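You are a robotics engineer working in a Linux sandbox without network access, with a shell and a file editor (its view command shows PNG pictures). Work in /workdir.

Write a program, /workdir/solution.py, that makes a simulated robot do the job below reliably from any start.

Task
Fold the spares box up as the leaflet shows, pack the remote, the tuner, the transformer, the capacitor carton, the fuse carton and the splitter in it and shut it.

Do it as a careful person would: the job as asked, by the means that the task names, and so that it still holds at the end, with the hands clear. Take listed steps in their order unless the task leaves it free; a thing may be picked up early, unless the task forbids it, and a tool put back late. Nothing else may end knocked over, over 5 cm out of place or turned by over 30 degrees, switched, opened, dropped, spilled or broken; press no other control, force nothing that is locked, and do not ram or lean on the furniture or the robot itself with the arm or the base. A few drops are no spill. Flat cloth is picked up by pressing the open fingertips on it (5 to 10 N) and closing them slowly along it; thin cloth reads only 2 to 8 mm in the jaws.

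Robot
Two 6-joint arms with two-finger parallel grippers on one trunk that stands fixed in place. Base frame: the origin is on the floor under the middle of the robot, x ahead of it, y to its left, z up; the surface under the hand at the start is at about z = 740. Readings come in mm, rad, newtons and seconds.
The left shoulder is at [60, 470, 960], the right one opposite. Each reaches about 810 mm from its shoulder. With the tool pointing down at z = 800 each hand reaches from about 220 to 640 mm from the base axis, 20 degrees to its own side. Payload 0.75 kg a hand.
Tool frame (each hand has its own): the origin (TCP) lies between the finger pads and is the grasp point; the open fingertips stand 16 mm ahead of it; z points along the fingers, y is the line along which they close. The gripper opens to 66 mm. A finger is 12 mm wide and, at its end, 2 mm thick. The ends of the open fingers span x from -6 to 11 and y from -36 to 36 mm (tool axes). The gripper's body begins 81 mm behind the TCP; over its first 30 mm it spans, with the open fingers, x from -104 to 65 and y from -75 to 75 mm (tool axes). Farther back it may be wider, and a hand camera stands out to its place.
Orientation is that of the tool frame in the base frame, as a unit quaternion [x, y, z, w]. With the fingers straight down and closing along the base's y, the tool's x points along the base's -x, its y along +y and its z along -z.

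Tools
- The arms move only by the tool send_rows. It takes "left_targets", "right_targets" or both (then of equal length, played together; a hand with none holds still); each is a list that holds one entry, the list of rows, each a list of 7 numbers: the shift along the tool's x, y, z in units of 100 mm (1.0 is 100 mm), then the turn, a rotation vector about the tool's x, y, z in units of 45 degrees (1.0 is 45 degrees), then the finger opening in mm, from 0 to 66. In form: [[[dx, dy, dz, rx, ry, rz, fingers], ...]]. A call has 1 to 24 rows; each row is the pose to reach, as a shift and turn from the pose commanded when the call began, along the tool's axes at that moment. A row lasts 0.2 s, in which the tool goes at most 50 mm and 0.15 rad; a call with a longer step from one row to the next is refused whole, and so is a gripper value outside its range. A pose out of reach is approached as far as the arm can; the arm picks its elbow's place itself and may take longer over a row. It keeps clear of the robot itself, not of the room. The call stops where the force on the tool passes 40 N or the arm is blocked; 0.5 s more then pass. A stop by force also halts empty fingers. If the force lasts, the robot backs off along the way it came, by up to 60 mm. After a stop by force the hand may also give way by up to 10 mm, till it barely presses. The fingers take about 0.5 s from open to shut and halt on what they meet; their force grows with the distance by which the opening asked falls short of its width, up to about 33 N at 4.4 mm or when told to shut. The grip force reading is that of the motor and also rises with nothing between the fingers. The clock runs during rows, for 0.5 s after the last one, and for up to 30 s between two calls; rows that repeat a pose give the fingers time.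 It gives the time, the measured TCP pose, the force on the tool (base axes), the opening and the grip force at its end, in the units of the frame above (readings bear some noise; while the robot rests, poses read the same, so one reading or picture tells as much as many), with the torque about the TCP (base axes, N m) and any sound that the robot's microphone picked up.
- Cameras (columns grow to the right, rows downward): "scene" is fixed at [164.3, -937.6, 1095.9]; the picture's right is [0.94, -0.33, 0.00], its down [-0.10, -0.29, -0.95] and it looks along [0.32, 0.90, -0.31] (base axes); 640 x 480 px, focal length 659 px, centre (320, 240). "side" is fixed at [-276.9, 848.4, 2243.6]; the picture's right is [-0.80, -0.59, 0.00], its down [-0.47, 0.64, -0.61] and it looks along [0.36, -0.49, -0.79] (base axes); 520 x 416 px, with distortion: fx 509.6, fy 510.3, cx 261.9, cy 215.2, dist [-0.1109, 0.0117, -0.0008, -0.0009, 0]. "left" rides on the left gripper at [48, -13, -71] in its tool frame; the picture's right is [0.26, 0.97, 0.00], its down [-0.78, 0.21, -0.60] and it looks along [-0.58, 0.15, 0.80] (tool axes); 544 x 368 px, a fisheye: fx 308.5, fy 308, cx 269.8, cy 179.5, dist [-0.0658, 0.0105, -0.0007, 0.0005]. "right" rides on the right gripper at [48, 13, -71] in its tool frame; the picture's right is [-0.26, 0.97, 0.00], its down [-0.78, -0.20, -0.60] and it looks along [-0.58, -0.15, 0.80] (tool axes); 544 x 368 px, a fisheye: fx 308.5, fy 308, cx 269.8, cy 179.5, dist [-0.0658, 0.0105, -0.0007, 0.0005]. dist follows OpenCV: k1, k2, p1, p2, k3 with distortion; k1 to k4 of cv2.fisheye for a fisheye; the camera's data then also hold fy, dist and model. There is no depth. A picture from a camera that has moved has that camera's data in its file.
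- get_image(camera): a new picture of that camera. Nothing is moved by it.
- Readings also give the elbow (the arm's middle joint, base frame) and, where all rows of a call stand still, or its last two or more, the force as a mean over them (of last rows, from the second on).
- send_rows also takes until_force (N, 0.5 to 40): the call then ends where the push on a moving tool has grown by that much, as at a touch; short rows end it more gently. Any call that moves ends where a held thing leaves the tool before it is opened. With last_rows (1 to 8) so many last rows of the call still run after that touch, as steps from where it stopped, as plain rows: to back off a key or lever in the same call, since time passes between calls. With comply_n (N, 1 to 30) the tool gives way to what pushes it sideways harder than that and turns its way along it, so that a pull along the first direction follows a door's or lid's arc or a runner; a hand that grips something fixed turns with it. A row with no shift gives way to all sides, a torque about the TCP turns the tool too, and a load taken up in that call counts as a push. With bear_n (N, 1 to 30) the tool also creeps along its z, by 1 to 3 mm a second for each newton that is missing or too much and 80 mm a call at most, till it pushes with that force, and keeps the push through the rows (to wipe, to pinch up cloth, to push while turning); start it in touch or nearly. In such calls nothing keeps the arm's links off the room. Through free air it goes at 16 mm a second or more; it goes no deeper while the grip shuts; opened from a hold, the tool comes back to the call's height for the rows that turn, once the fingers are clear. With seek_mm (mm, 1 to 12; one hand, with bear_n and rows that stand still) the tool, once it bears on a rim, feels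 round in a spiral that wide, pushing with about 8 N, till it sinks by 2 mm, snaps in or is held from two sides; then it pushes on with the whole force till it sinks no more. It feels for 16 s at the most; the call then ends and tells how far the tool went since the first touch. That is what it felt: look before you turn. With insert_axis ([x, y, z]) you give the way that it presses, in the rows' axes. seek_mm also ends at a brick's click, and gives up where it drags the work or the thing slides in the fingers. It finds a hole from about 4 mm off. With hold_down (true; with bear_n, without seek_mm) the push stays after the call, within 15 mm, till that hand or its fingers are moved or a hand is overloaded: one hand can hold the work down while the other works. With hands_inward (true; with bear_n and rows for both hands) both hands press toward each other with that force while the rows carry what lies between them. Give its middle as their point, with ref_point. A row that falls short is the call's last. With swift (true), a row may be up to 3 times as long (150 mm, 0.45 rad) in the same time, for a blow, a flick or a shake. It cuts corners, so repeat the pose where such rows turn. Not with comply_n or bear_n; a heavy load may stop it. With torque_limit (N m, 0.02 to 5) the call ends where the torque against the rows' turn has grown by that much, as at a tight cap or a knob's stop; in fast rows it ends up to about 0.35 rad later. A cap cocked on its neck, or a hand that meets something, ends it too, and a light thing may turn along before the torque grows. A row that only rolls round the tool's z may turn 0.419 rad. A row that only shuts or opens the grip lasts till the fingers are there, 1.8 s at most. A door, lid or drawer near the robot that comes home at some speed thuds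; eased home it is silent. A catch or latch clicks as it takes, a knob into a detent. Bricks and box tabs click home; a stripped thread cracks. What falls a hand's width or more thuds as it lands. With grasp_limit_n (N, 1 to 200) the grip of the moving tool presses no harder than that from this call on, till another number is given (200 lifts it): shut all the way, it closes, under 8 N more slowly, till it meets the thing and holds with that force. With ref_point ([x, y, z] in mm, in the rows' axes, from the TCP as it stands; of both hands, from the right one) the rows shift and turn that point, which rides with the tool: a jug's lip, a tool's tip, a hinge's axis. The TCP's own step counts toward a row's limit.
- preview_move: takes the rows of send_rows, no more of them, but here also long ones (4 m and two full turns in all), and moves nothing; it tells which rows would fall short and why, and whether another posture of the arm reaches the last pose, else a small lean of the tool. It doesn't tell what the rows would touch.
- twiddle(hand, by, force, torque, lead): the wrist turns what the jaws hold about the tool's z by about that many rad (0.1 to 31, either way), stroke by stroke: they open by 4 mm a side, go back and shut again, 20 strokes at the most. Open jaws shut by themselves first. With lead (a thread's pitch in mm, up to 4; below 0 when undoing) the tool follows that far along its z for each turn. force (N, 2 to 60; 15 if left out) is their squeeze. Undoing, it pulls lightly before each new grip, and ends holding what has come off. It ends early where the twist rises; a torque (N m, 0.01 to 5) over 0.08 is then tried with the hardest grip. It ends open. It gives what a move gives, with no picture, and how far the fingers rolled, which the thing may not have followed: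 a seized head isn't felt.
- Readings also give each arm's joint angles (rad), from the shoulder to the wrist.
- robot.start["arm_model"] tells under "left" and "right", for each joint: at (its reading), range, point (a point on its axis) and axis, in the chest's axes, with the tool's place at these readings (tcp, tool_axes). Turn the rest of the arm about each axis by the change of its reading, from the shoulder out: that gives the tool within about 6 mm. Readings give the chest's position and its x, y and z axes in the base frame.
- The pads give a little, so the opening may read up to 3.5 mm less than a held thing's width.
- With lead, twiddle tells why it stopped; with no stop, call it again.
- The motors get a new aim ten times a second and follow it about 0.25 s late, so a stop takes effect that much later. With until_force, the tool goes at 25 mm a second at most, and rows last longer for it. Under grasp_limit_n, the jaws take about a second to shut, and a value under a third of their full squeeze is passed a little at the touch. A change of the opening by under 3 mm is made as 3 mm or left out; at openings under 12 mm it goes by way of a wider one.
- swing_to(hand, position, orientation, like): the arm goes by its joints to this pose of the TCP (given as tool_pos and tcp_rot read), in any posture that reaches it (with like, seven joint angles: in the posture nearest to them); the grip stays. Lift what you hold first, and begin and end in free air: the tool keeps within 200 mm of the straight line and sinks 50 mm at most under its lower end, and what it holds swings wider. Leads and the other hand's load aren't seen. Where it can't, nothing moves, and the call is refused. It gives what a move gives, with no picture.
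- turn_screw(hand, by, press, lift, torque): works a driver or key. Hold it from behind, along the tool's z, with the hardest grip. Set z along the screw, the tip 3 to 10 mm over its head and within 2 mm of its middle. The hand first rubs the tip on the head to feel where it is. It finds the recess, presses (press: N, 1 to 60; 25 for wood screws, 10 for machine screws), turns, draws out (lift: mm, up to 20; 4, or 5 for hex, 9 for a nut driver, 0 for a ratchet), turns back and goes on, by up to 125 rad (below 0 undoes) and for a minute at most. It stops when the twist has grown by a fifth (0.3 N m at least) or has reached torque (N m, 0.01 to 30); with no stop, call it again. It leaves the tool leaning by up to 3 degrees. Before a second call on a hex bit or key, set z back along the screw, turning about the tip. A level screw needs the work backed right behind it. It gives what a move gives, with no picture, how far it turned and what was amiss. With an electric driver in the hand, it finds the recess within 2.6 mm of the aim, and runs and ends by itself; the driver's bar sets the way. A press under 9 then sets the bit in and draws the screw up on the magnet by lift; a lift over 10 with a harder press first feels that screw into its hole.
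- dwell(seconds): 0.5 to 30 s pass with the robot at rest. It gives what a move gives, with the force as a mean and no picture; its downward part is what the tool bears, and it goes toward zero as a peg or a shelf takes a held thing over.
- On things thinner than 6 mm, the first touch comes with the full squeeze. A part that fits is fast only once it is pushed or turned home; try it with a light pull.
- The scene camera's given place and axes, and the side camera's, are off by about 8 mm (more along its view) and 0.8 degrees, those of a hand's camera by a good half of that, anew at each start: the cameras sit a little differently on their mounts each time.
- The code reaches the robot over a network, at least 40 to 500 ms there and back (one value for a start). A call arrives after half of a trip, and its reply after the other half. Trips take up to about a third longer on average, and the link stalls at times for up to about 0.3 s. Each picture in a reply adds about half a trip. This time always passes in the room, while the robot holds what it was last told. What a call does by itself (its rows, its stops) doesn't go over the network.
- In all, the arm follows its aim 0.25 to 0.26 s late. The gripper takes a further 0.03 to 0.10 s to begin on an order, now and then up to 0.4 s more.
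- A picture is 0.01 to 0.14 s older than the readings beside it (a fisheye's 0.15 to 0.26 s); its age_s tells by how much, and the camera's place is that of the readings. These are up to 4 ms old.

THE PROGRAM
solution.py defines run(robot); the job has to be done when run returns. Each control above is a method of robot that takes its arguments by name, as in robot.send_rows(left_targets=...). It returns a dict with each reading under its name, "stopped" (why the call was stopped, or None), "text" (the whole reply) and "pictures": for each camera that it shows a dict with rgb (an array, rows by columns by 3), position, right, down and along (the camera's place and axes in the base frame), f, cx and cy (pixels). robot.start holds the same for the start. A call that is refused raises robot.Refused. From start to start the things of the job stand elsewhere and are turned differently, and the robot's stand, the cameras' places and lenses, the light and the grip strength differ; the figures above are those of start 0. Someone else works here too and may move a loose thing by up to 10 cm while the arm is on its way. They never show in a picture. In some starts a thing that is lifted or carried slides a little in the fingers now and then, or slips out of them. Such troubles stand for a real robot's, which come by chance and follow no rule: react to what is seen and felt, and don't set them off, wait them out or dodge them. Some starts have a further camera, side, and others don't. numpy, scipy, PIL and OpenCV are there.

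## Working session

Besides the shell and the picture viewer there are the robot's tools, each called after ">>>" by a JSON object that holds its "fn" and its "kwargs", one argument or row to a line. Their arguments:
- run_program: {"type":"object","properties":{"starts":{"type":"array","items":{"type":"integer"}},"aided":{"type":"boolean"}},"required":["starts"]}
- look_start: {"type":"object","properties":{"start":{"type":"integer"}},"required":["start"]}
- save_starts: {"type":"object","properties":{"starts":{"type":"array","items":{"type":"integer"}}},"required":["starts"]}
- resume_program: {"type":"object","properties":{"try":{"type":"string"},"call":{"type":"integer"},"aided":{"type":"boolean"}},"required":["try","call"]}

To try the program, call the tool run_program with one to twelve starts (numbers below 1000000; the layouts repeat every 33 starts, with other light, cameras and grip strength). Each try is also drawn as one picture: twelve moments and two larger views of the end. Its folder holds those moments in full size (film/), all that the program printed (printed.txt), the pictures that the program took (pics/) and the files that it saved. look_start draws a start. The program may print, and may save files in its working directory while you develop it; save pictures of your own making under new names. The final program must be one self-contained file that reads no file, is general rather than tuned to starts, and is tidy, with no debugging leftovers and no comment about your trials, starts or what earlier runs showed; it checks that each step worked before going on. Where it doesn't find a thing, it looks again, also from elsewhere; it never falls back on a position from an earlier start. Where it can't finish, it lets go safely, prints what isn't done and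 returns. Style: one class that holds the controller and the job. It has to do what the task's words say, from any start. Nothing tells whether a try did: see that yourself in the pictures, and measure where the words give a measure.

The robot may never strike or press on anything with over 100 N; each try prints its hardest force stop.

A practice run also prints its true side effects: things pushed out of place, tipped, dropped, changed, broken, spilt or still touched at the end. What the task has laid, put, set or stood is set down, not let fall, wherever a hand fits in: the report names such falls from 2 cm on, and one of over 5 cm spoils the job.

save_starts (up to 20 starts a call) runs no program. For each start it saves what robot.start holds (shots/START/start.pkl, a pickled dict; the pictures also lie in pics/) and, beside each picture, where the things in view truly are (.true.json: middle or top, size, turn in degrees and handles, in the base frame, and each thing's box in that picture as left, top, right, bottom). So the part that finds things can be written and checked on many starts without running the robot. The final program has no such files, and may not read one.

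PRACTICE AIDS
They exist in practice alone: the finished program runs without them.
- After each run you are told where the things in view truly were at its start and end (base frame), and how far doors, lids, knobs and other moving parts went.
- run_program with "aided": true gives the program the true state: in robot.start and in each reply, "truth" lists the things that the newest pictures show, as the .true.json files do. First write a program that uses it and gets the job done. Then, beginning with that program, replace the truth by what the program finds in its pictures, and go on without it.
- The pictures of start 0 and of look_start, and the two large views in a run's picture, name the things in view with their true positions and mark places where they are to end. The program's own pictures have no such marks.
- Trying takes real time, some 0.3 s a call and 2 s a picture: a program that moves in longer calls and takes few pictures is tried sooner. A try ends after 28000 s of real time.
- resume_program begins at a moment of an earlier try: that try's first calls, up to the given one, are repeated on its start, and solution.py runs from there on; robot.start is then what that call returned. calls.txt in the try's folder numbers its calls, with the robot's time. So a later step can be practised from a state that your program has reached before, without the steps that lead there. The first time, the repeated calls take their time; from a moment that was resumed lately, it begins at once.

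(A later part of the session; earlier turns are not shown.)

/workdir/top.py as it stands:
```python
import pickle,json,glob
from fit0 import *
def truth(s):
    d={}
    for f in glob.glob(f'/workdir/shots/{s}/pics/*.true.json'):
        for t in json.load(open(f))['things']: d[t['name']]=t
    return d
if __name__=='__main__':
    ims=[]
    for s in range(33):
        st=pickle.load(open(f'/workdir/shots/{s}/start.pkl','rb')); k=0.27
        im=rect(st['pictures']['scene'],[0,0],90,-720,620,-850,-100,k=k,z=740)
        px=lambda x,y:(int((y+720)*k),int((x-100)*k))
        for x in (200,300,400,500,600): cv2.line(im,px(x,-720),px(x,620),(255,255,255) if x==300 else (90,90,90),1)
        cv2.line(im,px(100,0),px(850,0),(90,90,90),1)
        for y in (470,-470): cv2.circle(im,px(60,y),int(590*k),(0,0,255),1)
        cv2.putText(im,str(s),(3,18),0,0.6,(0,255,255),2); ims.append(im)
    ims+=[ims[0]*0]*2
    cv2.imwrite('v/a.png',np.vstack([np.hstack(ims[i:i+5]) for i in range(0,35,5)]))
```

```bash
cd /workdir; cp -r src src_057; for s in 4 6 7 8 9 10 11 15 17 18 28 31; do echo "== $s"; ./lg 057_start$s | grep -E "TROUBLE|FAILED|FINISHED|!!" | cut -c1-170; ./lg 057_start$s | grep -E "peek|LOOK (shut|pinch)" | tail -1;  ./lg 057_start$s | grep -E "LOOK shut" | tail -1; done
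```

```text
== 4
382 !! heard: click, click
467 !! stopped in row 9 (left hand): the held thing left the tool; the commanded pose is now the measured one stopped in row 9 (left hand): the held thing left the tool; 
516 !! stopped in row 9 (left hand): the held thing left the tool; the commanded pose is now the measured one stopped in row 9 (left hand): the held thing left the tool; 
732 !! stopped in row 2 (right hand): the held thing left the tool; the commanded pose is now the measured one stopped in row 2 (right hand): the held thing left the tool
752 FINISHED
752 peek fW=90 Wt=78 iW=101 bW=90 lid=91 flap=89 nfe=90 ffe=90
749 LOOK shut the lid 0.82 (381,-41,-1) err [-0.8 0.6 -0.1] Wt=78/88 *bW=90/89 *lid=91/95 *flap=89/89 nfe=90/85 ffe=90/84
== 6
315 !! heard: click, click
578 TROUBLE the capacitor carton is not in the fingers
678 !! stopped in row 2 (right hand): the held thing left the tool; the commanded pose is now the measured one stopped in row 2 (right hand): the held thing left the tool
685 !! stopped in row 12 (right hand): the held thing left the tool; the commanded pose is now the measured one stopped in row 12 (right hand): the held thing left the to
699 FINISHED
699 peek fW=90 Wt=81 iW=98 bW=88 flap=85 nfe=90 nbe=89 ffe=90
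696 LOOK shut the lid 0.77 (369,-39,1) err [0.3 1.2 0.1] *bW=88/88 *lid=94/88 *flap=85/91 nfe=90/85
== 7
329 !! heard: click, click
379 !! stopped in row 4 (right hand): the force on the tool passed its limit at 40 N (the readings are from after the stop); the commanded pose is now the measured one st
414 !! stopped in row 13 (left hand): the held thing left the tool; the commanded pose is now the measured one stopped in row 13 (left hand): the held thing left the tool
463 !! stopped in row 13 (left hand): the held thing left the tool; the commanded pose is now the measured one stopped in row 13 (left hand): the held thing left the tool
464 !! stopped in row 1 (left hand): the held thing left the tool; the commanded pose is now the measured one stopped in row 1 (left hand): the held thing left the tool; 
572 !! stopped in row 1 (left hand): the held thing left the tool; the commanded pose is now the measured one stopped in row 1 (left hand): the held thing left the tool; 
572 TROUBLE stopped in row 1 (left hand): the held thing left the tool; the commanded pose is now the measured one
714 FINISHED
714 peek fW=90 Wt=80 iW=99 bW=88 lid=92 flap=88 nfe=90 ffe=90
711 LOOK shut the lid 0.73 (367,-46,-1) err [-0.2 1.4 -0.5] Wt=80/85 *bW=88/88 *lid=92/95 *flap=88/89 nfe=90/85 nbe=89/85 ffe=90/84
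== 8
97 !! left hand out of reach, approached as far as the arm can: row 3 (row 3: the arm would meet the robot's body; short by 8.0 mm and 0.017 rad)
99 !! left hand out of reach, approached as far as the arm can: row 1 (row 1: the arm would meet the robot's body; short by 42.0 mm and 0.07 rad)
101 !! left hand out of reach, approached as far as the arm can: row 1 (row 1: the arm would meet the robot's body; short by 33.0 mm and 0.052 rad)
103 !! left hand out of reach, approached as far as the arm can: row 1 (row 1: the arm would meet the robot's body; short by 6.0 mm and 0.017 rad)
109 !! stopped in row 6 (right hand): the force on the tool passed its limit at 40 N (the readings are from after the stop); the commanded pose is now the measured one st
109 TROUBLE stopped in row 6 (right hand): the force on the tool passed its limit at 40 N (the readings are from after the stop); the commanded pose is now the measured o
187 !! stopped in row 11 (left hand): the held thing left the tool; the commanded pose is now the measured one stopped in row 11 (left hand): the held thing left the tool
382 !! heard: click, click
467 !! stopped in row 10 (left hand): the held thing left the tool; the commanded pose is now the measured one stopped in row 10 (left hand): the held thing left the tool
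516 !! stopped in row 10 (left hand): the held thing left the tool; the commanded pose is now the measured one stopped in row 10 (left hand): the held thing left the tool
752 FINISHED
752 peek fW=90 Wt=79 iW=100 bW=88 lid=92 flap=88 ns=90 nfe=90 ffe=90
749 LOOK shut the lid 0.72 (373,-39,-2) err [-0. 2. -0.1] Wt=79/85 *bW=88/87 *lid=92/92 *flap=88/89 nfe=90/85 ffe=90/84
== 9
372 !! heard: click, click
457 !! stopped in row 9 (left hand): the held thing left the tool; the commanded pose is now the measured one stopped in row 9 (left hand): the held thing left the tool; 
506 !! stopped in row 10 (left hand): the held thing left the tool; the commanded pose is now the measured one stopped in row 10 (left hand): the held thing left the tool
744 FINISHED
744 peek fW=90 Wt=78 iW=100 bW=90 lid=91 flap=89 nfe=90 ffe=90
741 LOOK shut the lid 0.73 (387,-35,-1) err [0.9 2.2 -0.8] Wt=78/84 *bW=90/88 *lid=91/95 *flap=89/89 ffe=90/84
== 10
391 !! stopped in row 2 (right hand): the held thing left the tool; the commanded pose is now the measured one stopped in row 2 (right hand): the held thing left the tool
396 !! heard: click, click
518 !! stopped in row 13 (left hand): the held thing left the tool; the commanded pose is now the measured one stopped in row 13 (left hand): the held thing left the tool
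752 FINISHED
752 peek fW=90 Wt=79 iW=100 bW=90 lid=92 flap=88 nfe=90 nbe=90
749 LOOK shut the lid 0.88 (373,-46,0) err [-2.3 -0.5 -0.3] Wt=79/85 *bW=90/90 *lid=92/96 *flap=88/89 nbe=90/85
== 11
86 TROUBLE the transformer is not in the fingers
102 !! stopped in row 3 (left hand): the held thing left the tool; the commanded pose is now the measured one stopped in row 3 (left hand): the held thing left the tool; 
102 TROUBLE stopped in row 3 (left hand): the held thing left the tool; the commanded pose is now the measured one
372 !! heard: click, click
456 !! stopped in row 10 (left hand): the held thing left the tool; the commanded pose is now the measured one stopped in row 10 (left hand): the held thing left the tool
505 !! stopped in row 9 (left hand): the held thing left the tool; the commanded pose is now the measured one stopped in row 9 (left hand): the held thing left the tool; 
740 FINISHED
740 peek fW=90 Wt=77 iW=102 bW=90 lid=92 flap=88 nfe=90 ffe=90
737 LOOK shut the lid 0.80 (393,-39,-2) err [-0.9 0.6 0. ] Wt=77/86 *bW=90/89 *lid=92/95 *flap=88/89 nfe=90/85 nbe=90/85 ffe=90/84
== 15
379 !! heard: click, click
463 !! stopped in row 10 (left hand): the held thing left the tool; the commanded pose is now the measured one stopped in row 10 (left hand): the held thing left the tool
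512 !! stopped in row 13 (left hand): the held thing left the tool; the commanded pose is now the measured one stopped in row 13 (left hand): the held thing left the tool
750 FINISHED
750 peek fW=90 Wt=80 iW=100 bW=90 lid=91 flap=89 nbe=90 ffe=90
747 LOOK shut the lid 0.77 (370,-46,-2) err [-0.1 -0.3 -0.3] Wt=80/88 *bW=90/89 *lid=91/96 *flap=89/89 nbe=90/85 ffe=90/84
== 17
354 !! heard: click, click
439 !! stopped in row 9 (left hand): the held thing left the tool; the commanded pose is now the measured one stopped in row 9 (left hand): the held thing left the tool; 
488 !! stopped in row 10 (left hand): the held thing left the tool; the commanded pose is now the measured one stopped in row 10 (left hand): the held thing left the tool
739 FINISHED
739 peek fW=90 Wt=78 iW=101 bW=88 lid=92 flap=87 nfe=90 ffe=90
736 LOOK shut the lid 0.81 (371,-42,0) err [-0.3 -0.3 -0.5] Wt=78/85 *bW=88/86 *lid=92/95 *flap=87/89 nbe=89/85 ffe=90/84
== 18
124 !! stopped in row 3 (right hand): the force on the tool passed its limit at 40 N (the readings are from after the stop); the commanded pose is now the measured one st
322 !! heard: click, click
455 !! stopped in row 12 (left hand): the held thing left the tool; the commanded pose is now the measured one stopped in row 12 (left hand): the held thing left the tool
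692 FINISHED
692 peek fW=90 Wt=78 iW=100 bW=88 lid=92 flap=88 nfe=90 ffe=90
689 LOOK shut the lid 0.70 (368,-44,0) err [0. 0.5 -0.3] Wt=78/86 *bW=88/87 *lid=92/95 *flap=88/89 nfe=90/84 ffe=90/84
== 28
310 !! heard: click, click
442 !! stopped in row 12 (left hand): the held thing left the tool; the commanded pose is now the measured one stopped in row 12 (left hand): the held thing left the tool
658 !! stopped in row 2 (right hand): the held thing left the tool; the commanded pose is now the measured one stopped in row 2 (right hand): the held thing left the tool
678 FINISHED
678 peek fW=90 Wt=80 iW=99 bW=90 lid=92 flap=88 ns=90 nfe=90
675 LOOK shut the lid 0.93 (371,-46,-1) err [-0.3 0.6 -0.7] Wt=80/88 *bW=90/89 *lid=92/96 *flap=88/89 nbe=90/85
== 31
336 !! heard: click, click
421 !! stopped in row 13 (left hand): the held thing left the tool; the commanded pose is now the measured one stopped in row 13 (left hand): the held thing left the tool
470 !! stopped in row 16 (left hand): the held thing left the tool; the commanded pose is now the measured one stopped in row 16 (left hand): the held thing left the tool
655 !! right hand out of reach, approached as far as the arm can: row 2 (row 2: the arm would meet the robot's body; short by 12.0 mm and 0.0 rad)
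656 !! right hand out of reach, approached as far as the arm can: row 1 (row 1: the arm would meet the robot's body; short by 16.0 mm and 0.017 rad)
656 TROUBLE the splitter is not in the fingers
664 !! right hand out of reach, approached as far as the arm can: row 18 (row 18: the arm would meet the robot's body; short by 4.0 mm and 0.157 rad)
664 TROUBLE row 1 steps farther than a row can; nothing moved
674 !! right hand out of reach, approached as far as the arm can: row 3 (row 3: the arm would meet the robot's body; short by 7.0 mm and 0.0 rad)
675 !! right hand out of reach, approached as far as the arm can: row 1 (row 1: the arm would meet the robot's body; short by 17.0 mm and 0.017 rad)
675 TROUBLE the splitter is not in the fingers
684 !! right hand out of reach, approached as far as the arm can: row 18 (row 18: the arm would meet the robot's body; short by 2.0 mm and 0.105 rad)
684 TROUBLE row 1 steps farther than a row can; nothing moved
694 !! right hand out of reach, approached as far as the arm can: row 2 (row 2: the arm would meet the robot's body; short by 8.0 mm and 0.0 rad)
695 !! right hand out of reach, approached as far as the arm can: row 1 (row 1: the arm would meet the robot's body; short by 14.0 mm and 0.017 rad)
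695 TROUBLE the splitter is not in the fingers
703 !! right hand out of reach, approached as far as the arm can: row 18 (row 18: the arm would meet the robot's body; short by 2.0 mm and 0.087 rad)
703 TROUBLE row 1 steps farther than a row can; nothing moved
763 FINISHED
763 peek fW=90 Wt=80 iW=99 bW=90 lid=92 flap=89 nfe=90 ffe=90
760 LOOK shut the lid 0.82 (372,-50,0) err [-0.4 -0.3 -0.6] *bW=90/89 *lid=92/96 *flap=89/89 nfe=90/84 ffe=90/84
```

View /workdir/runs/057_start8/film.png

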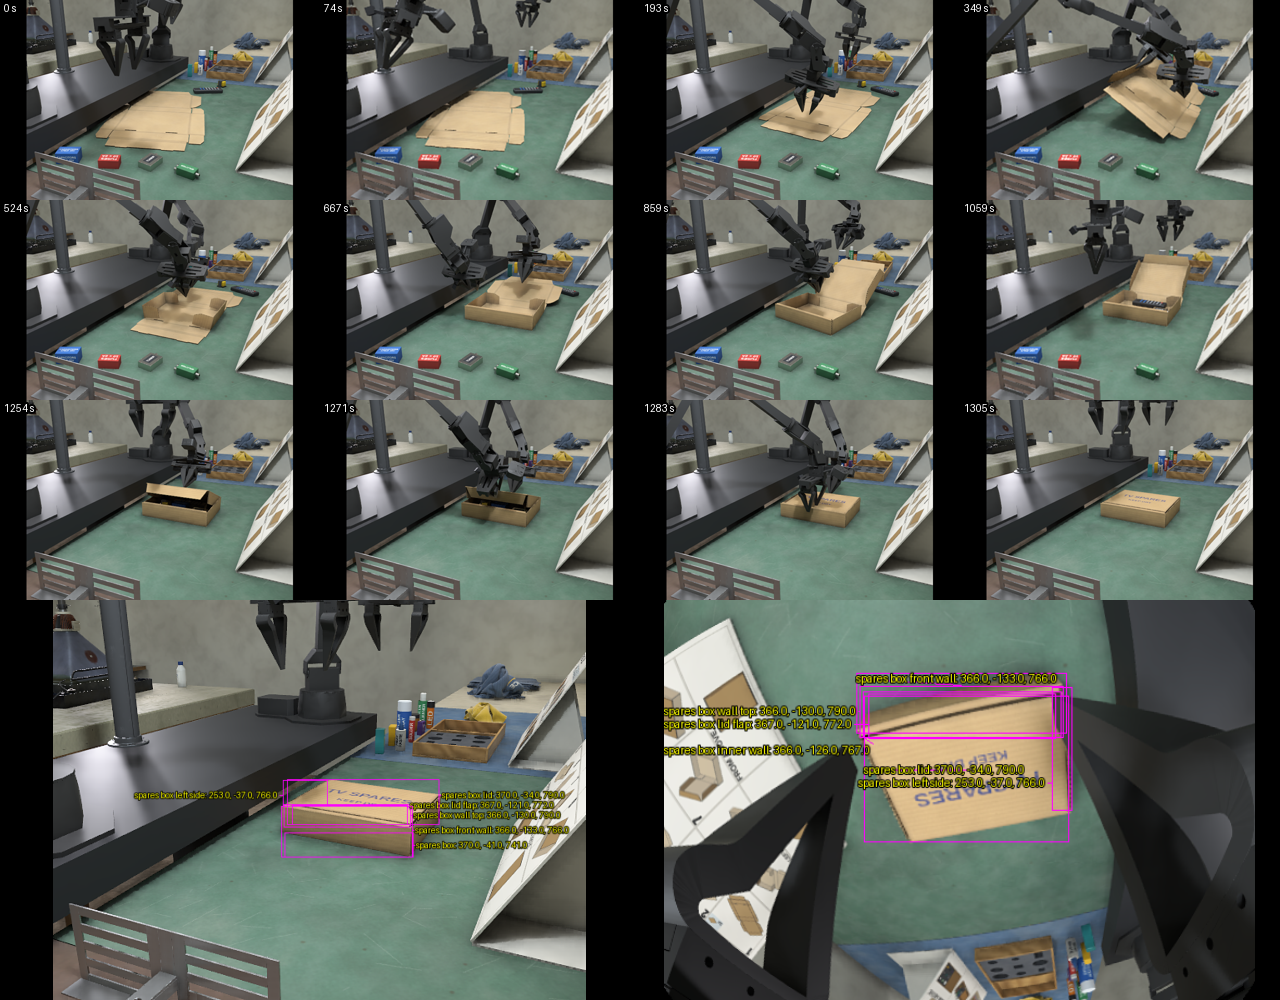

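```bash
cd /workdir && ./lg 057_start31 | grep -E "^(6[4-9][0-9]|7[0-2][0-9]) " | cut -c1-150 | head -90; ./lg 057_start31 | grep -E "share|splitter" | head
```

```text
640 m l (-25,232,290) e(0,2,0) g65 r (-24,-192,289) e(1,-2,-1) g65
643 LOOK pack the fuse carton 0.78 (372,-38,0) err [-0.8 0.4 0. ] nfe=90/84
644 KEPT pack the fuse carton t=1026
645 m l (-24,234,290) e(0,1,0) g65
646 m l (-9,380,222) e(0,1,2) g65
647 m r (-24,-188,289) e(1,-1,-1) g65
648 m r (-14,-302,219) e(-1,0,-1) g65
648 . splitter 21.6 right
649 m r (-14,-303,218) e(-1,-1,-2) g65
650 m r (-140,-329,149) e(-1,0,-1) g65
652 SEEN splitter (220,-354,-45) err (-1,-1,-1) True
652 . splitter 17.5 right
653 m r (-154,-315,65) e(-1,0,1) g48
654 m r (-153,-315,45) e(0,0,1) g48
655 !! right hand out of reach, approached as far as the arm can: row 2 (row 2: the arm would meet the robot's body; short by 12.0 mm and 0.0 rad)
655 m r (-155,-310,53) e(0,0,0) g48
656 !! right hand out of reach, approached as far as the arm can: row 1 (row 1: the arm would meet the robot's body; short by 16.0 mm and 0.017 rad)
656 m r (-155,-310,52) e(0,0,0) g0
656 TROUBLE the splitter is not in the fingers
658 m r (-156,-310,50) e(-1,0,-2) g12
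659 m r (-157,-310,89) e(-2,0,-3) g12
659 . splitter 20.7 right
660 m r (-157,-310,89) e(-1,0,-3) g12
661 m r (-173,-293,146) e(-2,0,-4) g65
663 SEEN splitter (222,-351,-42) err (1,2,2) True
663 . splitter 16.8 right
664 !! right hand out of reach, approached as far as the arm can: row 18 (row 18: the arm would meet the robot's body; short by 4.0 mm and 0.157 rad)
664 TROUBLE row 1 steps farther than a row can; nothing moved
666 m r (-163,-306,101) e(-2,-1,-2) g60
667 m r (-164,-306,140) e(-2,-2,-2) g60
667 . splitter 22.6 right
668 m r (-163,-306,142) e(-1,-1,-1) g60
669 m r (-145,-323,148) e(-1,-1,-2) g65
671 SEEN splitter (222,-354,-45) err (1,0,-1) True
671 . splitter 16.8 right
672 m r (-154,-316,60) e(-2,-1,-3) g48
673 m r (-153,-316,41) e(-2,-2,-1) g48
674 !! right hand out of reach, approached as far as the arm can: row 3 (row 3: the arm would meet the robot's body; short by 7.0 mm and 0.0 rad)
674 m r (-152,-311,39) e(0,0,0) g48
675 !! right hand out of reach, approached as far as the arm can: row 1 (row 1: the arm would meet the robot's body; short by 17.0 mm and 0.017 rad)
675 m r (-153,-311,38) e(0,0,0) g0
675 TROUBLE the splitter is not in the fingers
677 m r (-155,-313,37) e(-2,-1,-1) g12
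678 m r (-157,-314,88) e(-3,-2,-2) g12
678 . splitter 20.7 right
679 m r (-157,-314,88) e(-3,-2,-2) g12
681 m r (-171,-295,148) e(-2,0,-2) g65
683 SEEN splitter (222,-353,-42) err (2,1,3) True
683 . splitter 16.8 right
684 !! right hand out of reach, approached as far as the arm can: row 18 (row 18: the arm would meet the robot's body; short by 2.0 mm and 0.105 rad)
684 TROUBLE row 1 steps farther than a row can; nothing moved
686 m r (-164,-308,101) e(-3,0,-1) g60
687 m r (-164,-307,140) e(-3,0,-2) g60
687 . splitter 22.6 right
688 m r (-164,-307,140) e(-3,0,-2) g60
689 m r (-146,-325,148) e(-2,0,-2) g65
691 SEEN splitter (220,-352,-45) err (0,1,0) True
691 . splitter 18.5 right
692 m r (-158,-314,62) e(-4,0,-2) g48
693 m r (-157,-313,44) e(-4,0,0) g48
694 !! right hand out of reach, approached as far as the arm can: row 2 (row 2: the arm would meet the robot's body; short by 8.0 mm and 0.0 rad)
694 m r (-157,-309,49) e(0,0,0) g48
695 !! right hand out of reach, approached as far as the arm can: row 1 (row 1: the arm would meet the robot's body; short by 14.0 mm and 0.017 rad)
695 m r (-157,-308,49) e(0,0,0) g0
695 TROUBLE the splitter is not in the fingers
697 m r (-157,-310,48) e(0,-2,-1) g12
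698 m r (-158,-310,88) e(-1,-1,-2) g12
698 . splitter 21.7 right
699 m r (-158,-310,88) e(-2,-2,-2) g12
700 m r (-173,-293,148) e(-1,-2,-2) g65
702 SEEN splitter (221,-351,-42) err (1,2,3) True
702 . splitter 16.8 right
703 !! right hand out of reach, approached as far as the arm can: row 18 (row 18: the arm would meet the robot's body; short by 2.0 mm and 0.087 rad)
703 TROUBLE row 1 steps farther than a row can; nothing moved
705 m r (-164,-306,101) e(-2,-1,-1) g59
706 m r (-165,-306,139) e(-3,-1,-3) g59
706 . splitter 22.6 right
707 m r (-166,-306,139) e(-4,-1,-3) g59
708 m r (-146,-323,147) e(-2,-1,-3) g65
710 SEEN splitter (219,-354,-45) err (-1,-1,0) True
710 . splitter 21.6 right
711 m r (-158,-316,64) e(-4,-1,-1) g48
712 m r (-158,-317,44) e(-4,-2,-1) g48
713 m r (-154,-315,9) e(0,0,-1) g48
714 m r (-154,-315,9) e(0,0,-1) g26
715 m r (-152,-315,43) e(2,0,-2) g26
716 m r (-153,-315,83) e(1,0,-3) g26
717 m r (37,-45,85) e(2,0,-1) g26
718 m r (36,-46,65) e(1,-1,0) g26
719 m r (37,-45,20) e(2,0,1) g26
59 share 0.90 (358,-119,-17) mat 160.0 -532.0 436.0 far 384 rem(416,304,-6) e3 tun(452,-360,48) e5 tra(344,388,-54) e2 cap(344,-428,24) e5 fus(360,-508,-45) e9 spl(220,-348,-54) e5
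648 . splitter 21.6 right
652 SEEN splitter (220,-354,-45) err (-1,-1,-1) True
652 . splitter 17.5 right
656 TROUBLE the splitter is not in the fingers
659 . splitter 20.7 right
663 SEEN splitter (222,-351,-42) err (1,2,2) True
663 . splitter 16.8 right
667 . splitter 22.6 right
671 SEEN splitter (222,-354,-45) err (1,0,-1) True
```

```bash
cd /workdir && ./lg 057_start8 | grep -E "^(9[0-9]|1[0-3][0-9]) " | cut -c1-170 | head -70; ./lg 057_start8 | grep share
```

```text
90 m l (80,303,87) e(2,2,-3) g0 r (28,-175,90) e(-3,1,0) g0
91 m l (-27,231,288) e(-2,1,-2) g65 r (-27,-191,290) e(-2,-1,0) g65
94 LOOK crease the near side 0.94 (377,-64,2) err [-0.1 1.1 0.5]
95 m l (-130,-19,90) e(-1,1,0) g0 r (169,-21,91) e(-2,-1,1) g65
96 m l (-129,-20,17) e(0,0,2) g0 r (171,-20,17) e(1,0,4) g65
97 !! left hand out of reach, approached as far as the arm can: row 3 (row 3: the arm would meet the robot's body; short by 8.0 mm and 0.017 rad)
97 m l (-128,-17,19) e(0,0,0) g0 r (169,-22,-2) e(-1,-2,-2) g64
98 m r (164,-22,-1) e(0,-2,-1) g65
99 !! left hand out of reach, approached as far as the arm can: row 1 (row 1: the arm would meet the robot's body; short by 42.0 mm and 0.07 rad)
99 m r (164,-22,-1) e(70,-2,-190) g65 l (-128,-18,19) e(0,0,0) g0 Fl(-4,10,23)/(0,0,0)
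101 !! left hand out of reach, approached as far as the arm can: row 1 (row 1: the arm would meet the robot's body; short by 33.0 mm and 0.052 rad)
101 m r (177,-12,-2) e(13,8,-21) g62 l (-128,-18,18) e(0,0,0) g0 Fr(-15,-17,25)/(563,284,-102)
102 m r (190,-8,-2) e(14,12,-17) g62 Fr(-18,-16,25)/(838,426,-131)
103 !! left hand out of reach, approached as far as the arm can: row 1 (row 1: the arm would meet the robot's body; short by 6.0 mm and 0.017 rad)
103 m l (-128,-18,18) e(0,0,0) g0 r (191,-8,-1) e(14,12,-91) g62 Fr(-18,-16,25)/(1001,524,-242)
105 m l (-27,229,267) e(-2,-1,-23) g65 r (2,-185,170) e(27,5,-120) g65
108 LOOK crease the near side 0.94 (357,-55,-6) err [0.1 0.4 -0.3] *ns=-0/-0
109 !! stopped in row 6 (right hand): the force on the tool passed its limit at 40 N (the readings are from after the stop); the commanded pose is now the measured one st
109 TROUBLE stopped in row 6 (right hand): the force on the tool passed its limit at 40 N (the readings are from after the stop); the commanded pose is now the measured o
110 m l (0,287,116) e(-2,0,1) g12 r (60,-164,22) e(1,0,2) g20
111 m l (5,287,161) e(3,0,5) g12 r (59,-167,86) e(-1,-3,-4) g21
113 m l (-25,230,296) e(0,0,6) g65 r (-26,-190,285) e(-1,0,-5) g65
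116 LOOK crease the near side 0.87 (362,-52,-5) err [-0. 2.2 0.6] *ns=?/5
117 m l (16,297,94) e(3,-1,4) g0 r (56,-175,88) e(2,0,-2) g0
118 m l (17,297,21) e(5,-1,5) g0 r (54,-176,13) e(0,-1,-3) g0
119 m l (9,299,1) e(-3,1,-2) g0 r (51,-177,2) e(-3,-2,-1) g0
120 m l (9,301,2) e(0,2,-1) g0 r (42,-174,3) e(-8,3,0) g0
121 m l (7,301,1) e(-2,2,-1) g0 r (49,-176,3) e(-2,1,0) g0
122 m l (7,298,89) e(-2,-1,-1) g0 r (51,-179,90) e(0,-2,0) g0
123 m l (-27,229,289) e(-2,-1,-1) g65 r (-24,-192,287) e(1,-2,-3) g65
126 LOOK crease the near side 0.96 (378,-54,-1) err [-0.3 1.1 0.4]
127 m l (-130,-21,93) e(-1,-1,3) g0 r (172,-22,90) e(1,-2,0) g65
128 m l (-130,-23,19) e(-1,-3,3) g0 r (171,-23,14) e(0,-3,1) g65
129 m l (-132,-14,1) e(-3,6,-2) g0 r (173,-23,-2) e(3,-3,-2) g65
130 m r (164,-22,-1) e(0,-2,-1) g65
131 m r (94,-22,185) e(1,-2,-3) g65 l (-134,-15,1) e(-5,5,-2) g0
133 m r (164,-19,18) e(0,1,-2) g65 l (-133,-18,1) e(-4,2,-1) g0
134 m r (178,-21,14) e(2,-1,-1) g65
135 m l (-129,-20,89) e(0,0,-1) g0 r (179,-21,91) e(3,-1,1) g65
137 m l (-25,233,287) e(0,3,-3) g65 r (-25,-190,288) e(0,0,-2) g65
59 share 0.78 (319,-152,16) mat 160.0 -536.0 440.0 far 384 rem(388,252,30) e1 tun(428,-400,-90) e4 tra(424,376,84) e1 cap(232,-468,24) e2 fus(348,-436,-63) e14 spl(520,-404,-3) e1
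```

```bash
cd /workdir; cat t_prev3.py; echo ------; cat t_prev4.py; ls runs | tr '\n' ' '; ls runs/057_start8; sed -n 95,110p runs/057_start8/calls.txt | cut -c1-400
```

```text
from wrap import *
from scipy.optimize import differential_evolution
D=[d for d in pickle.load(open('runs/053_start18/prev.pkl','rb')) if 'joint 6' not in d[3]['text']]
y=np.array(['body' in d[3]['text'] for d in D])
P=np.array([forward('right',d[0])[0] for d in D]); R=np.array([d[2] for d in D]); Q=np.array([d[0] for d in D])
def model(v):
    S=np.array([[v[0],0,v[1],v[2]],[v[3],0,v[4],v[5]],[v[6],v[7],v[8],v[9]],[v[6],-v[7],v[8],v[9]],[0,0,v[10],v[11]]]); r0,top=v[-2:]
    w=P[:,None]+np.einsum('nij,kj->nki',R,S[:,:3])
    plat=np.hypot(np.maximum(w[...,0]-178,0),np.maximum(w[...,2]-833,0))
    foot=np.hypot(np.maximum(np.hypot(w[...,0]-60,w[...,1]+470)-r0,0),np.maximum(w[...,2]-top,0))
    return np.minimum(plat,foot)-S[:,3],plat-S[:,3],foot-S[:,3]
b=[(20,80),(-130,-50),(15,60),(-120,-40),(-170,-70),(15,60),(-30,30),(20,80),(-130,-70),(15,60),(-260,-110),(15,80),(30,130),(840,1050)]
for seed in (0,1):
  r=differential_evolution(lambda v:np.logaddexp(0,np.where(y,1,-1)*model(v)[0].min(1)/1.5).mean(),b,maxiter=400,popsize=12,seed=seed,tol=1e-3)
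  M,p,f=model(r.x); m=M.min(1); print(r.fun,r.x.round(),((m<0)!=y).sum(),len(y),np.sort(m[y])[-4:],np.sort(m[~y])[:4],(p<0).sum(0),(f<0).sum(0))
------
exec(open('t_prev2.py').read().replace("for r,px,ph in ((100","for r,px,ph in [] and ((100").split('for l in sorted')[0]); obs(0)
rng=np.random.default_rng(1)
for l in sorted(L)[:9]:
    h='left' if l[1]>0 else 'right'; C=[]
    for k in range(12):
        j.state[:36]=rng.normal(size=36)*np.r_[ARM_SPREAD,ARM_SPREAD]*.8*(k>0)
        o=[(*j.holding(h,np.array(l[:3]),p,SPARES[l[3]].width+22),p) for p in range(-40,41,10)]; c,w,p=min(o,key=lambda o:o[0]); C.append(c)
        if k==0: print(*l,'cost %.0f pitch %d bumps %d'%(c,p,j.bumps(w)),j.solve(h,w),end=' ')
    print(np.round(C))
j.state[:36]=0
for yy in (-500,-460,-420,-380,-340,-300):
    print(yy,*[''.join('.' if min(j.holding('right',np.array([xx,yy,a]),p,56)[0] for p in range(-40,41,10))<100 else 'X' for a in range(0,180,20)) for xx in (200,215,230,245,260)])
003_start9 004_start0 005_start0 006_start0 006_start9 007_start0 008_start0 009_start0 010_start0 011_start0 012_start0 013_start0 014_start0 015_start0 016_start0 017_start0 018_start0 019_start0 020_start0 021_start0 022_start0 023_start0 024_start0 025_start0 026_start0 027_start0 028_start0 029_start0 030_start0 031_start0 032_start0 033_start0 034_start0 035_start0 036_start0 037_start0 038_start0 039_start0 040_start0 041_start0 042_start0 043_start0 044_start0 044_start20 044_start9 045_start12 045_start15 045_start2 045_start26 045_start29 045_start3 045_start30 045_start8 046_start0 046_start12 046_start2 047_start0 047_start2 048_start0 049_start0 050_start1 050_start12 050_start15 050_start18 050_start2 050_start26 050_start27 050_start3 050_start30 050_start31 050_start5 050_start8 051_start27 052_start1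 052_start12 052_start15 052_start18 052_start2 052_start26 052_start27 052_start3 052_start30 052_start31 052_start5 052_start8 053_start18 054_start26 055_start26 056_start26 057_start10 057_start11 057_start15 057_start17 057_start18 057_start28 057_start31 057_start4 057_start6 057_start7 057_start8 057_start9 calls.txt
film
film.png
log.pkl
log.txt
pics
printed.txt
solution.py
95 167.1 s send_rows
96 168.6 s send_rows
97 169.8 s send_rows
98 171.1 s send_rows
99 172.2 s send_rows
100 177.9 s dwell
101 178.9 s send_rows
102 180.0 s send_rows
103 180.9 s send_rows
104 181.1 s get_image
105 184.8 s send_rows
106 186.2 s dwell
107 186.4 s get_image
108 186.7 s get_image
109 189.2 s send_rows
110 190.6 s send_rows
```

```bash
cd /workdir && cat load.py dryrun.py; grep -h "out of reach" runs/05[0-9]*/log.txt | sed -E 's/^[0-9]+ //' | cut -c1-170 | sort | uniq -c | sort -rn | head -40
```

```text
from wrap import *
def load(run):
    L=pickle.load(open(glob.glob(f'/workdir/runs/{run}/log.pkl')[-1],'rb')); j=Job.__new__(Job); j.__dict__.update(L['me']); j.shots=L['shots']; j.ours=lambda t:Dev.ours(j,t)
    j.V=lambda i:j.view(j.shots[i]['hand'],j.shots[i]['q'],dict(j.shots[i]['c'],rgb=cv2.imdecode(j.shots[i]['c']['rgb'],1))); return j
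# kinematic dry run with a perfect robot: reach, limits, row sizes, clearance of platform and table
import pickle,sys,os,importlib
from job import *
from top import truth
BODY=np.array([[4,35,16],[4,-35,16],[0,75,-81],[0,-75,-81],[-104,0,-81],[65,0,-81],[130,0,-140],[0,0,-200]],float)
class Fake:
    Refused=RuntimeError
    def __init__(s,n):
        s.start=pickle.load(open(f'/workdir/shots/{n}/start.pkl','rb')); s.start['truth']=list(truth(n).values()); s.s=dict(s.start); del s.s['truth']
        s.c={h:(np.array(s.s[h+'_tool_pos'])+[2,0,9],down(h)) for h in SIDE}; s.t=0; s.trace=[]
    def send_rows(s,**kw):
        n=0
        for h in SIDE:
            if h+'_targets' in kw:
                p0,R0=s.c[h]; pp,Rp=p0,R0; n=len(kw[h+'_targets'][0])
                for r in kw[h+'_targets'][0]:
                    p,R=p0+R0@r[:3]*100,R0@turned(np.array(r[3:6])*np.pi/4)
                    assert np.linalg.norm(p-pp)<50 and np.linalg.norm(rotvec(Rp.T@R))<.15,'step'; pp,Rp=p,R; s.trace.append((s.t,h,p,R,inverse(h,p,R)))
                s.c[h]=(p,R); q=inverse(h,p,R); q=2*q-inverse(h,*led(h,q,0)); p,R=forward(h,q)[:2]
                s.s[h+'_tool_pos']=p; s.s[h+'_tcp_rot']=Rotation.from_matrix(R).as_quat(); s.s[h+'_joint angles']=np.insert(q,2,0)
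        s.t+=n*.2+1; s.s['time_s']=s.t
        return dict(s.s)
    def get_image(s,camera): s.t+=2; return {'pictures':{camera:dict(s.start['pictures'][camera])},'stopped':None}
    def dwell(s,seconds): s.t+=seconds; return dict(s.s)
if __name__=='__main__':
    np.set_printoptions(precision=2,suppress=True); os.chdir('/tmp'); import solution
    for n in map(int,sys.argv[1].split(',')):
        f=Fake(n); solution.run(f); B=np.array([p+BODY@R.T for t,h,p,R,q in f.trace]); Q=np.array([x[4] for x in f.trace])
        print(n,'s: %d'%f.t,'q4 min %.2f'%Q[:,4].min(),'zmin %d'%B[...,2].min(),'platform %d'%np.maximum(B[...,0]-178,B[...,2]-833).min(),'x-leaf %d'%(B[...,0]-(B[...,2]-740)*.55)[B[...,2]<1010].max(),'z beyond 400: %d'%B[...,2][B[...,1]>400].min())
      5 !!  right hand out of reach, approached as far as the arm can: row 1 (row 1: the arm would meet the robot's body; short by 18.0 mm and 0.0 rad)
      4 !!  right hand out of reach, approached as far as the arm can: row 1 (row 1: the arm would meet the robot's body; short by 20.0 mm and 0.0 rad)
      3 !!  right hand out of reach, approached as far as the arm can: row 1 (row 1: the arm would meet the robot's body; short by 9.0 mm and 0.0 rad)
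      3 !!  right hand out of reach, approached as far as the arm can: row 1 (row 1: the arm would meet the robot's body; short by 17.0 mm and 0.0 rad)
      2 !!  right hand out of reach, approached as far as the arm can: row 1 (row 1: the arm would meet the robot's body; short by 8.0 mm and 0.0 rad)
      1 !!  right hand out of reach, approached as far as the arm can: row 3 (row 3: the arm would meet the robot's body; short by 7.0 mm and 0.0 rad)
      1 !!  right hand out of reach, approached as far as the arm can: row 2 (row 2: the arm would meet the robot's body; short by 8.0 mm and 0.0 rad)
      1 !!  right hand out of reach, approached as far as the arm can: row 2 (row 2: the arm would meet the robot's body; short by 12.0 mm and 0.0 rad)
      1 !!  right hand out of reach, approached as far as the arm can: row 18 (row 18: the arm would meet the robot's body; short by 4.0 mm and 0.157 rad)
      1 !!  right hand out of reach, approached as far as the arm can: row 18 (row 18: the arm would meet the robot's body; short by 2.0 mm and 0.105 rad)
      1 !!  right hand out of reach, approached as far as the arm can: row 18 (row 18: the arm would meet the robot's body; short by 2.0 mm and 0.087 rad)
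      1 !!  right hand out of reach, approached as far as the arm can: row 1 (row 1: the arm would meet the robot's body; short by 9.0 mm and 0.017 rad)
      1 !!  right hand out of reach, approached as far as the arm can: row 1 (row 1: the arm would meet the robot's body; short by 7.0 mm and 0.0 rad)
      1 !!  right hand out of reach, approached as far as the arm can: row 1 (row 1: the arm would meet the robot's body; short by 19.0 mm and 0.0 rad)
      1 !!  right hand out of reach, approached as far as the arm can: row 1 (row 1: the arm would meet the robot's body; short by 18.0 mm and 0.017 rad)
      1 !!  right hand out of reach, approached as far as the arm can: row 1 (row 1: the arm would meet the robot's body; short by 17.0 mm and 0.017 rad)
      1 !!  right hand out of reach, approached as far as the arm can: row 1 (row 1: the arm would meet the robot's body; short by 16.0 mm and 0.017 rad)
      1 !!  right hand out of reach, approached as far as the arm can: row 1 (row 1: the arm would meet the robot's body; short by 16.0 mm and 0.0 rad)
      1 !!  right hand out of reach, approached as far as the arm can: row 1 (row 1: the arm would meet the robot's body; short by 15.0 mm and 0.0 rad)
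      1 !!  right hand out of reach, approached as far as the arm can: row 1 (row 1: the arm would meet the robot's body; short by 14.0 mm and 0.017 rad)
      1 !!  right hand out of reach, approached as far as the arm can: row 1 (row 1: the arm would meet the robot's body; short by 10.0 mm and 0.0 rad)
      1 !!  left hand out of reach, approached as far as the arm can: row 3 (row 3: the arm would meet the robot's body; short by 8.0 mm and 0.017 rad)
      1 !!  left hand out of reach, approached as far as the arm can: row 2 (row 2: the arm would meet the robot's body; short by 4.0 mm and 0.0 rad)
      1 !!  left hand out of reach, approached as far as the arm can: row 1 (row 1: the arm would meet the robot's body; short by 6.0 mm and 0.017 rad)
      1 !!  left hand out of reach, approached as far as the arm can: row 1 (row 1: the arm would meet the robot's body; short by 42.0 mm and 0.07 rad)
      1 !!  left hand out of reach, approached as far as the arm can: row 1 (row 1: the arm would meet the robot's body; short by 4.0 mm and 0.0 rad)
      1 !!  left hand out of reach, approached as far as the arm can: row 1 (row 1: the arm would meet the robot's body; short by 33.0 mm and 0.052 rad)
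```

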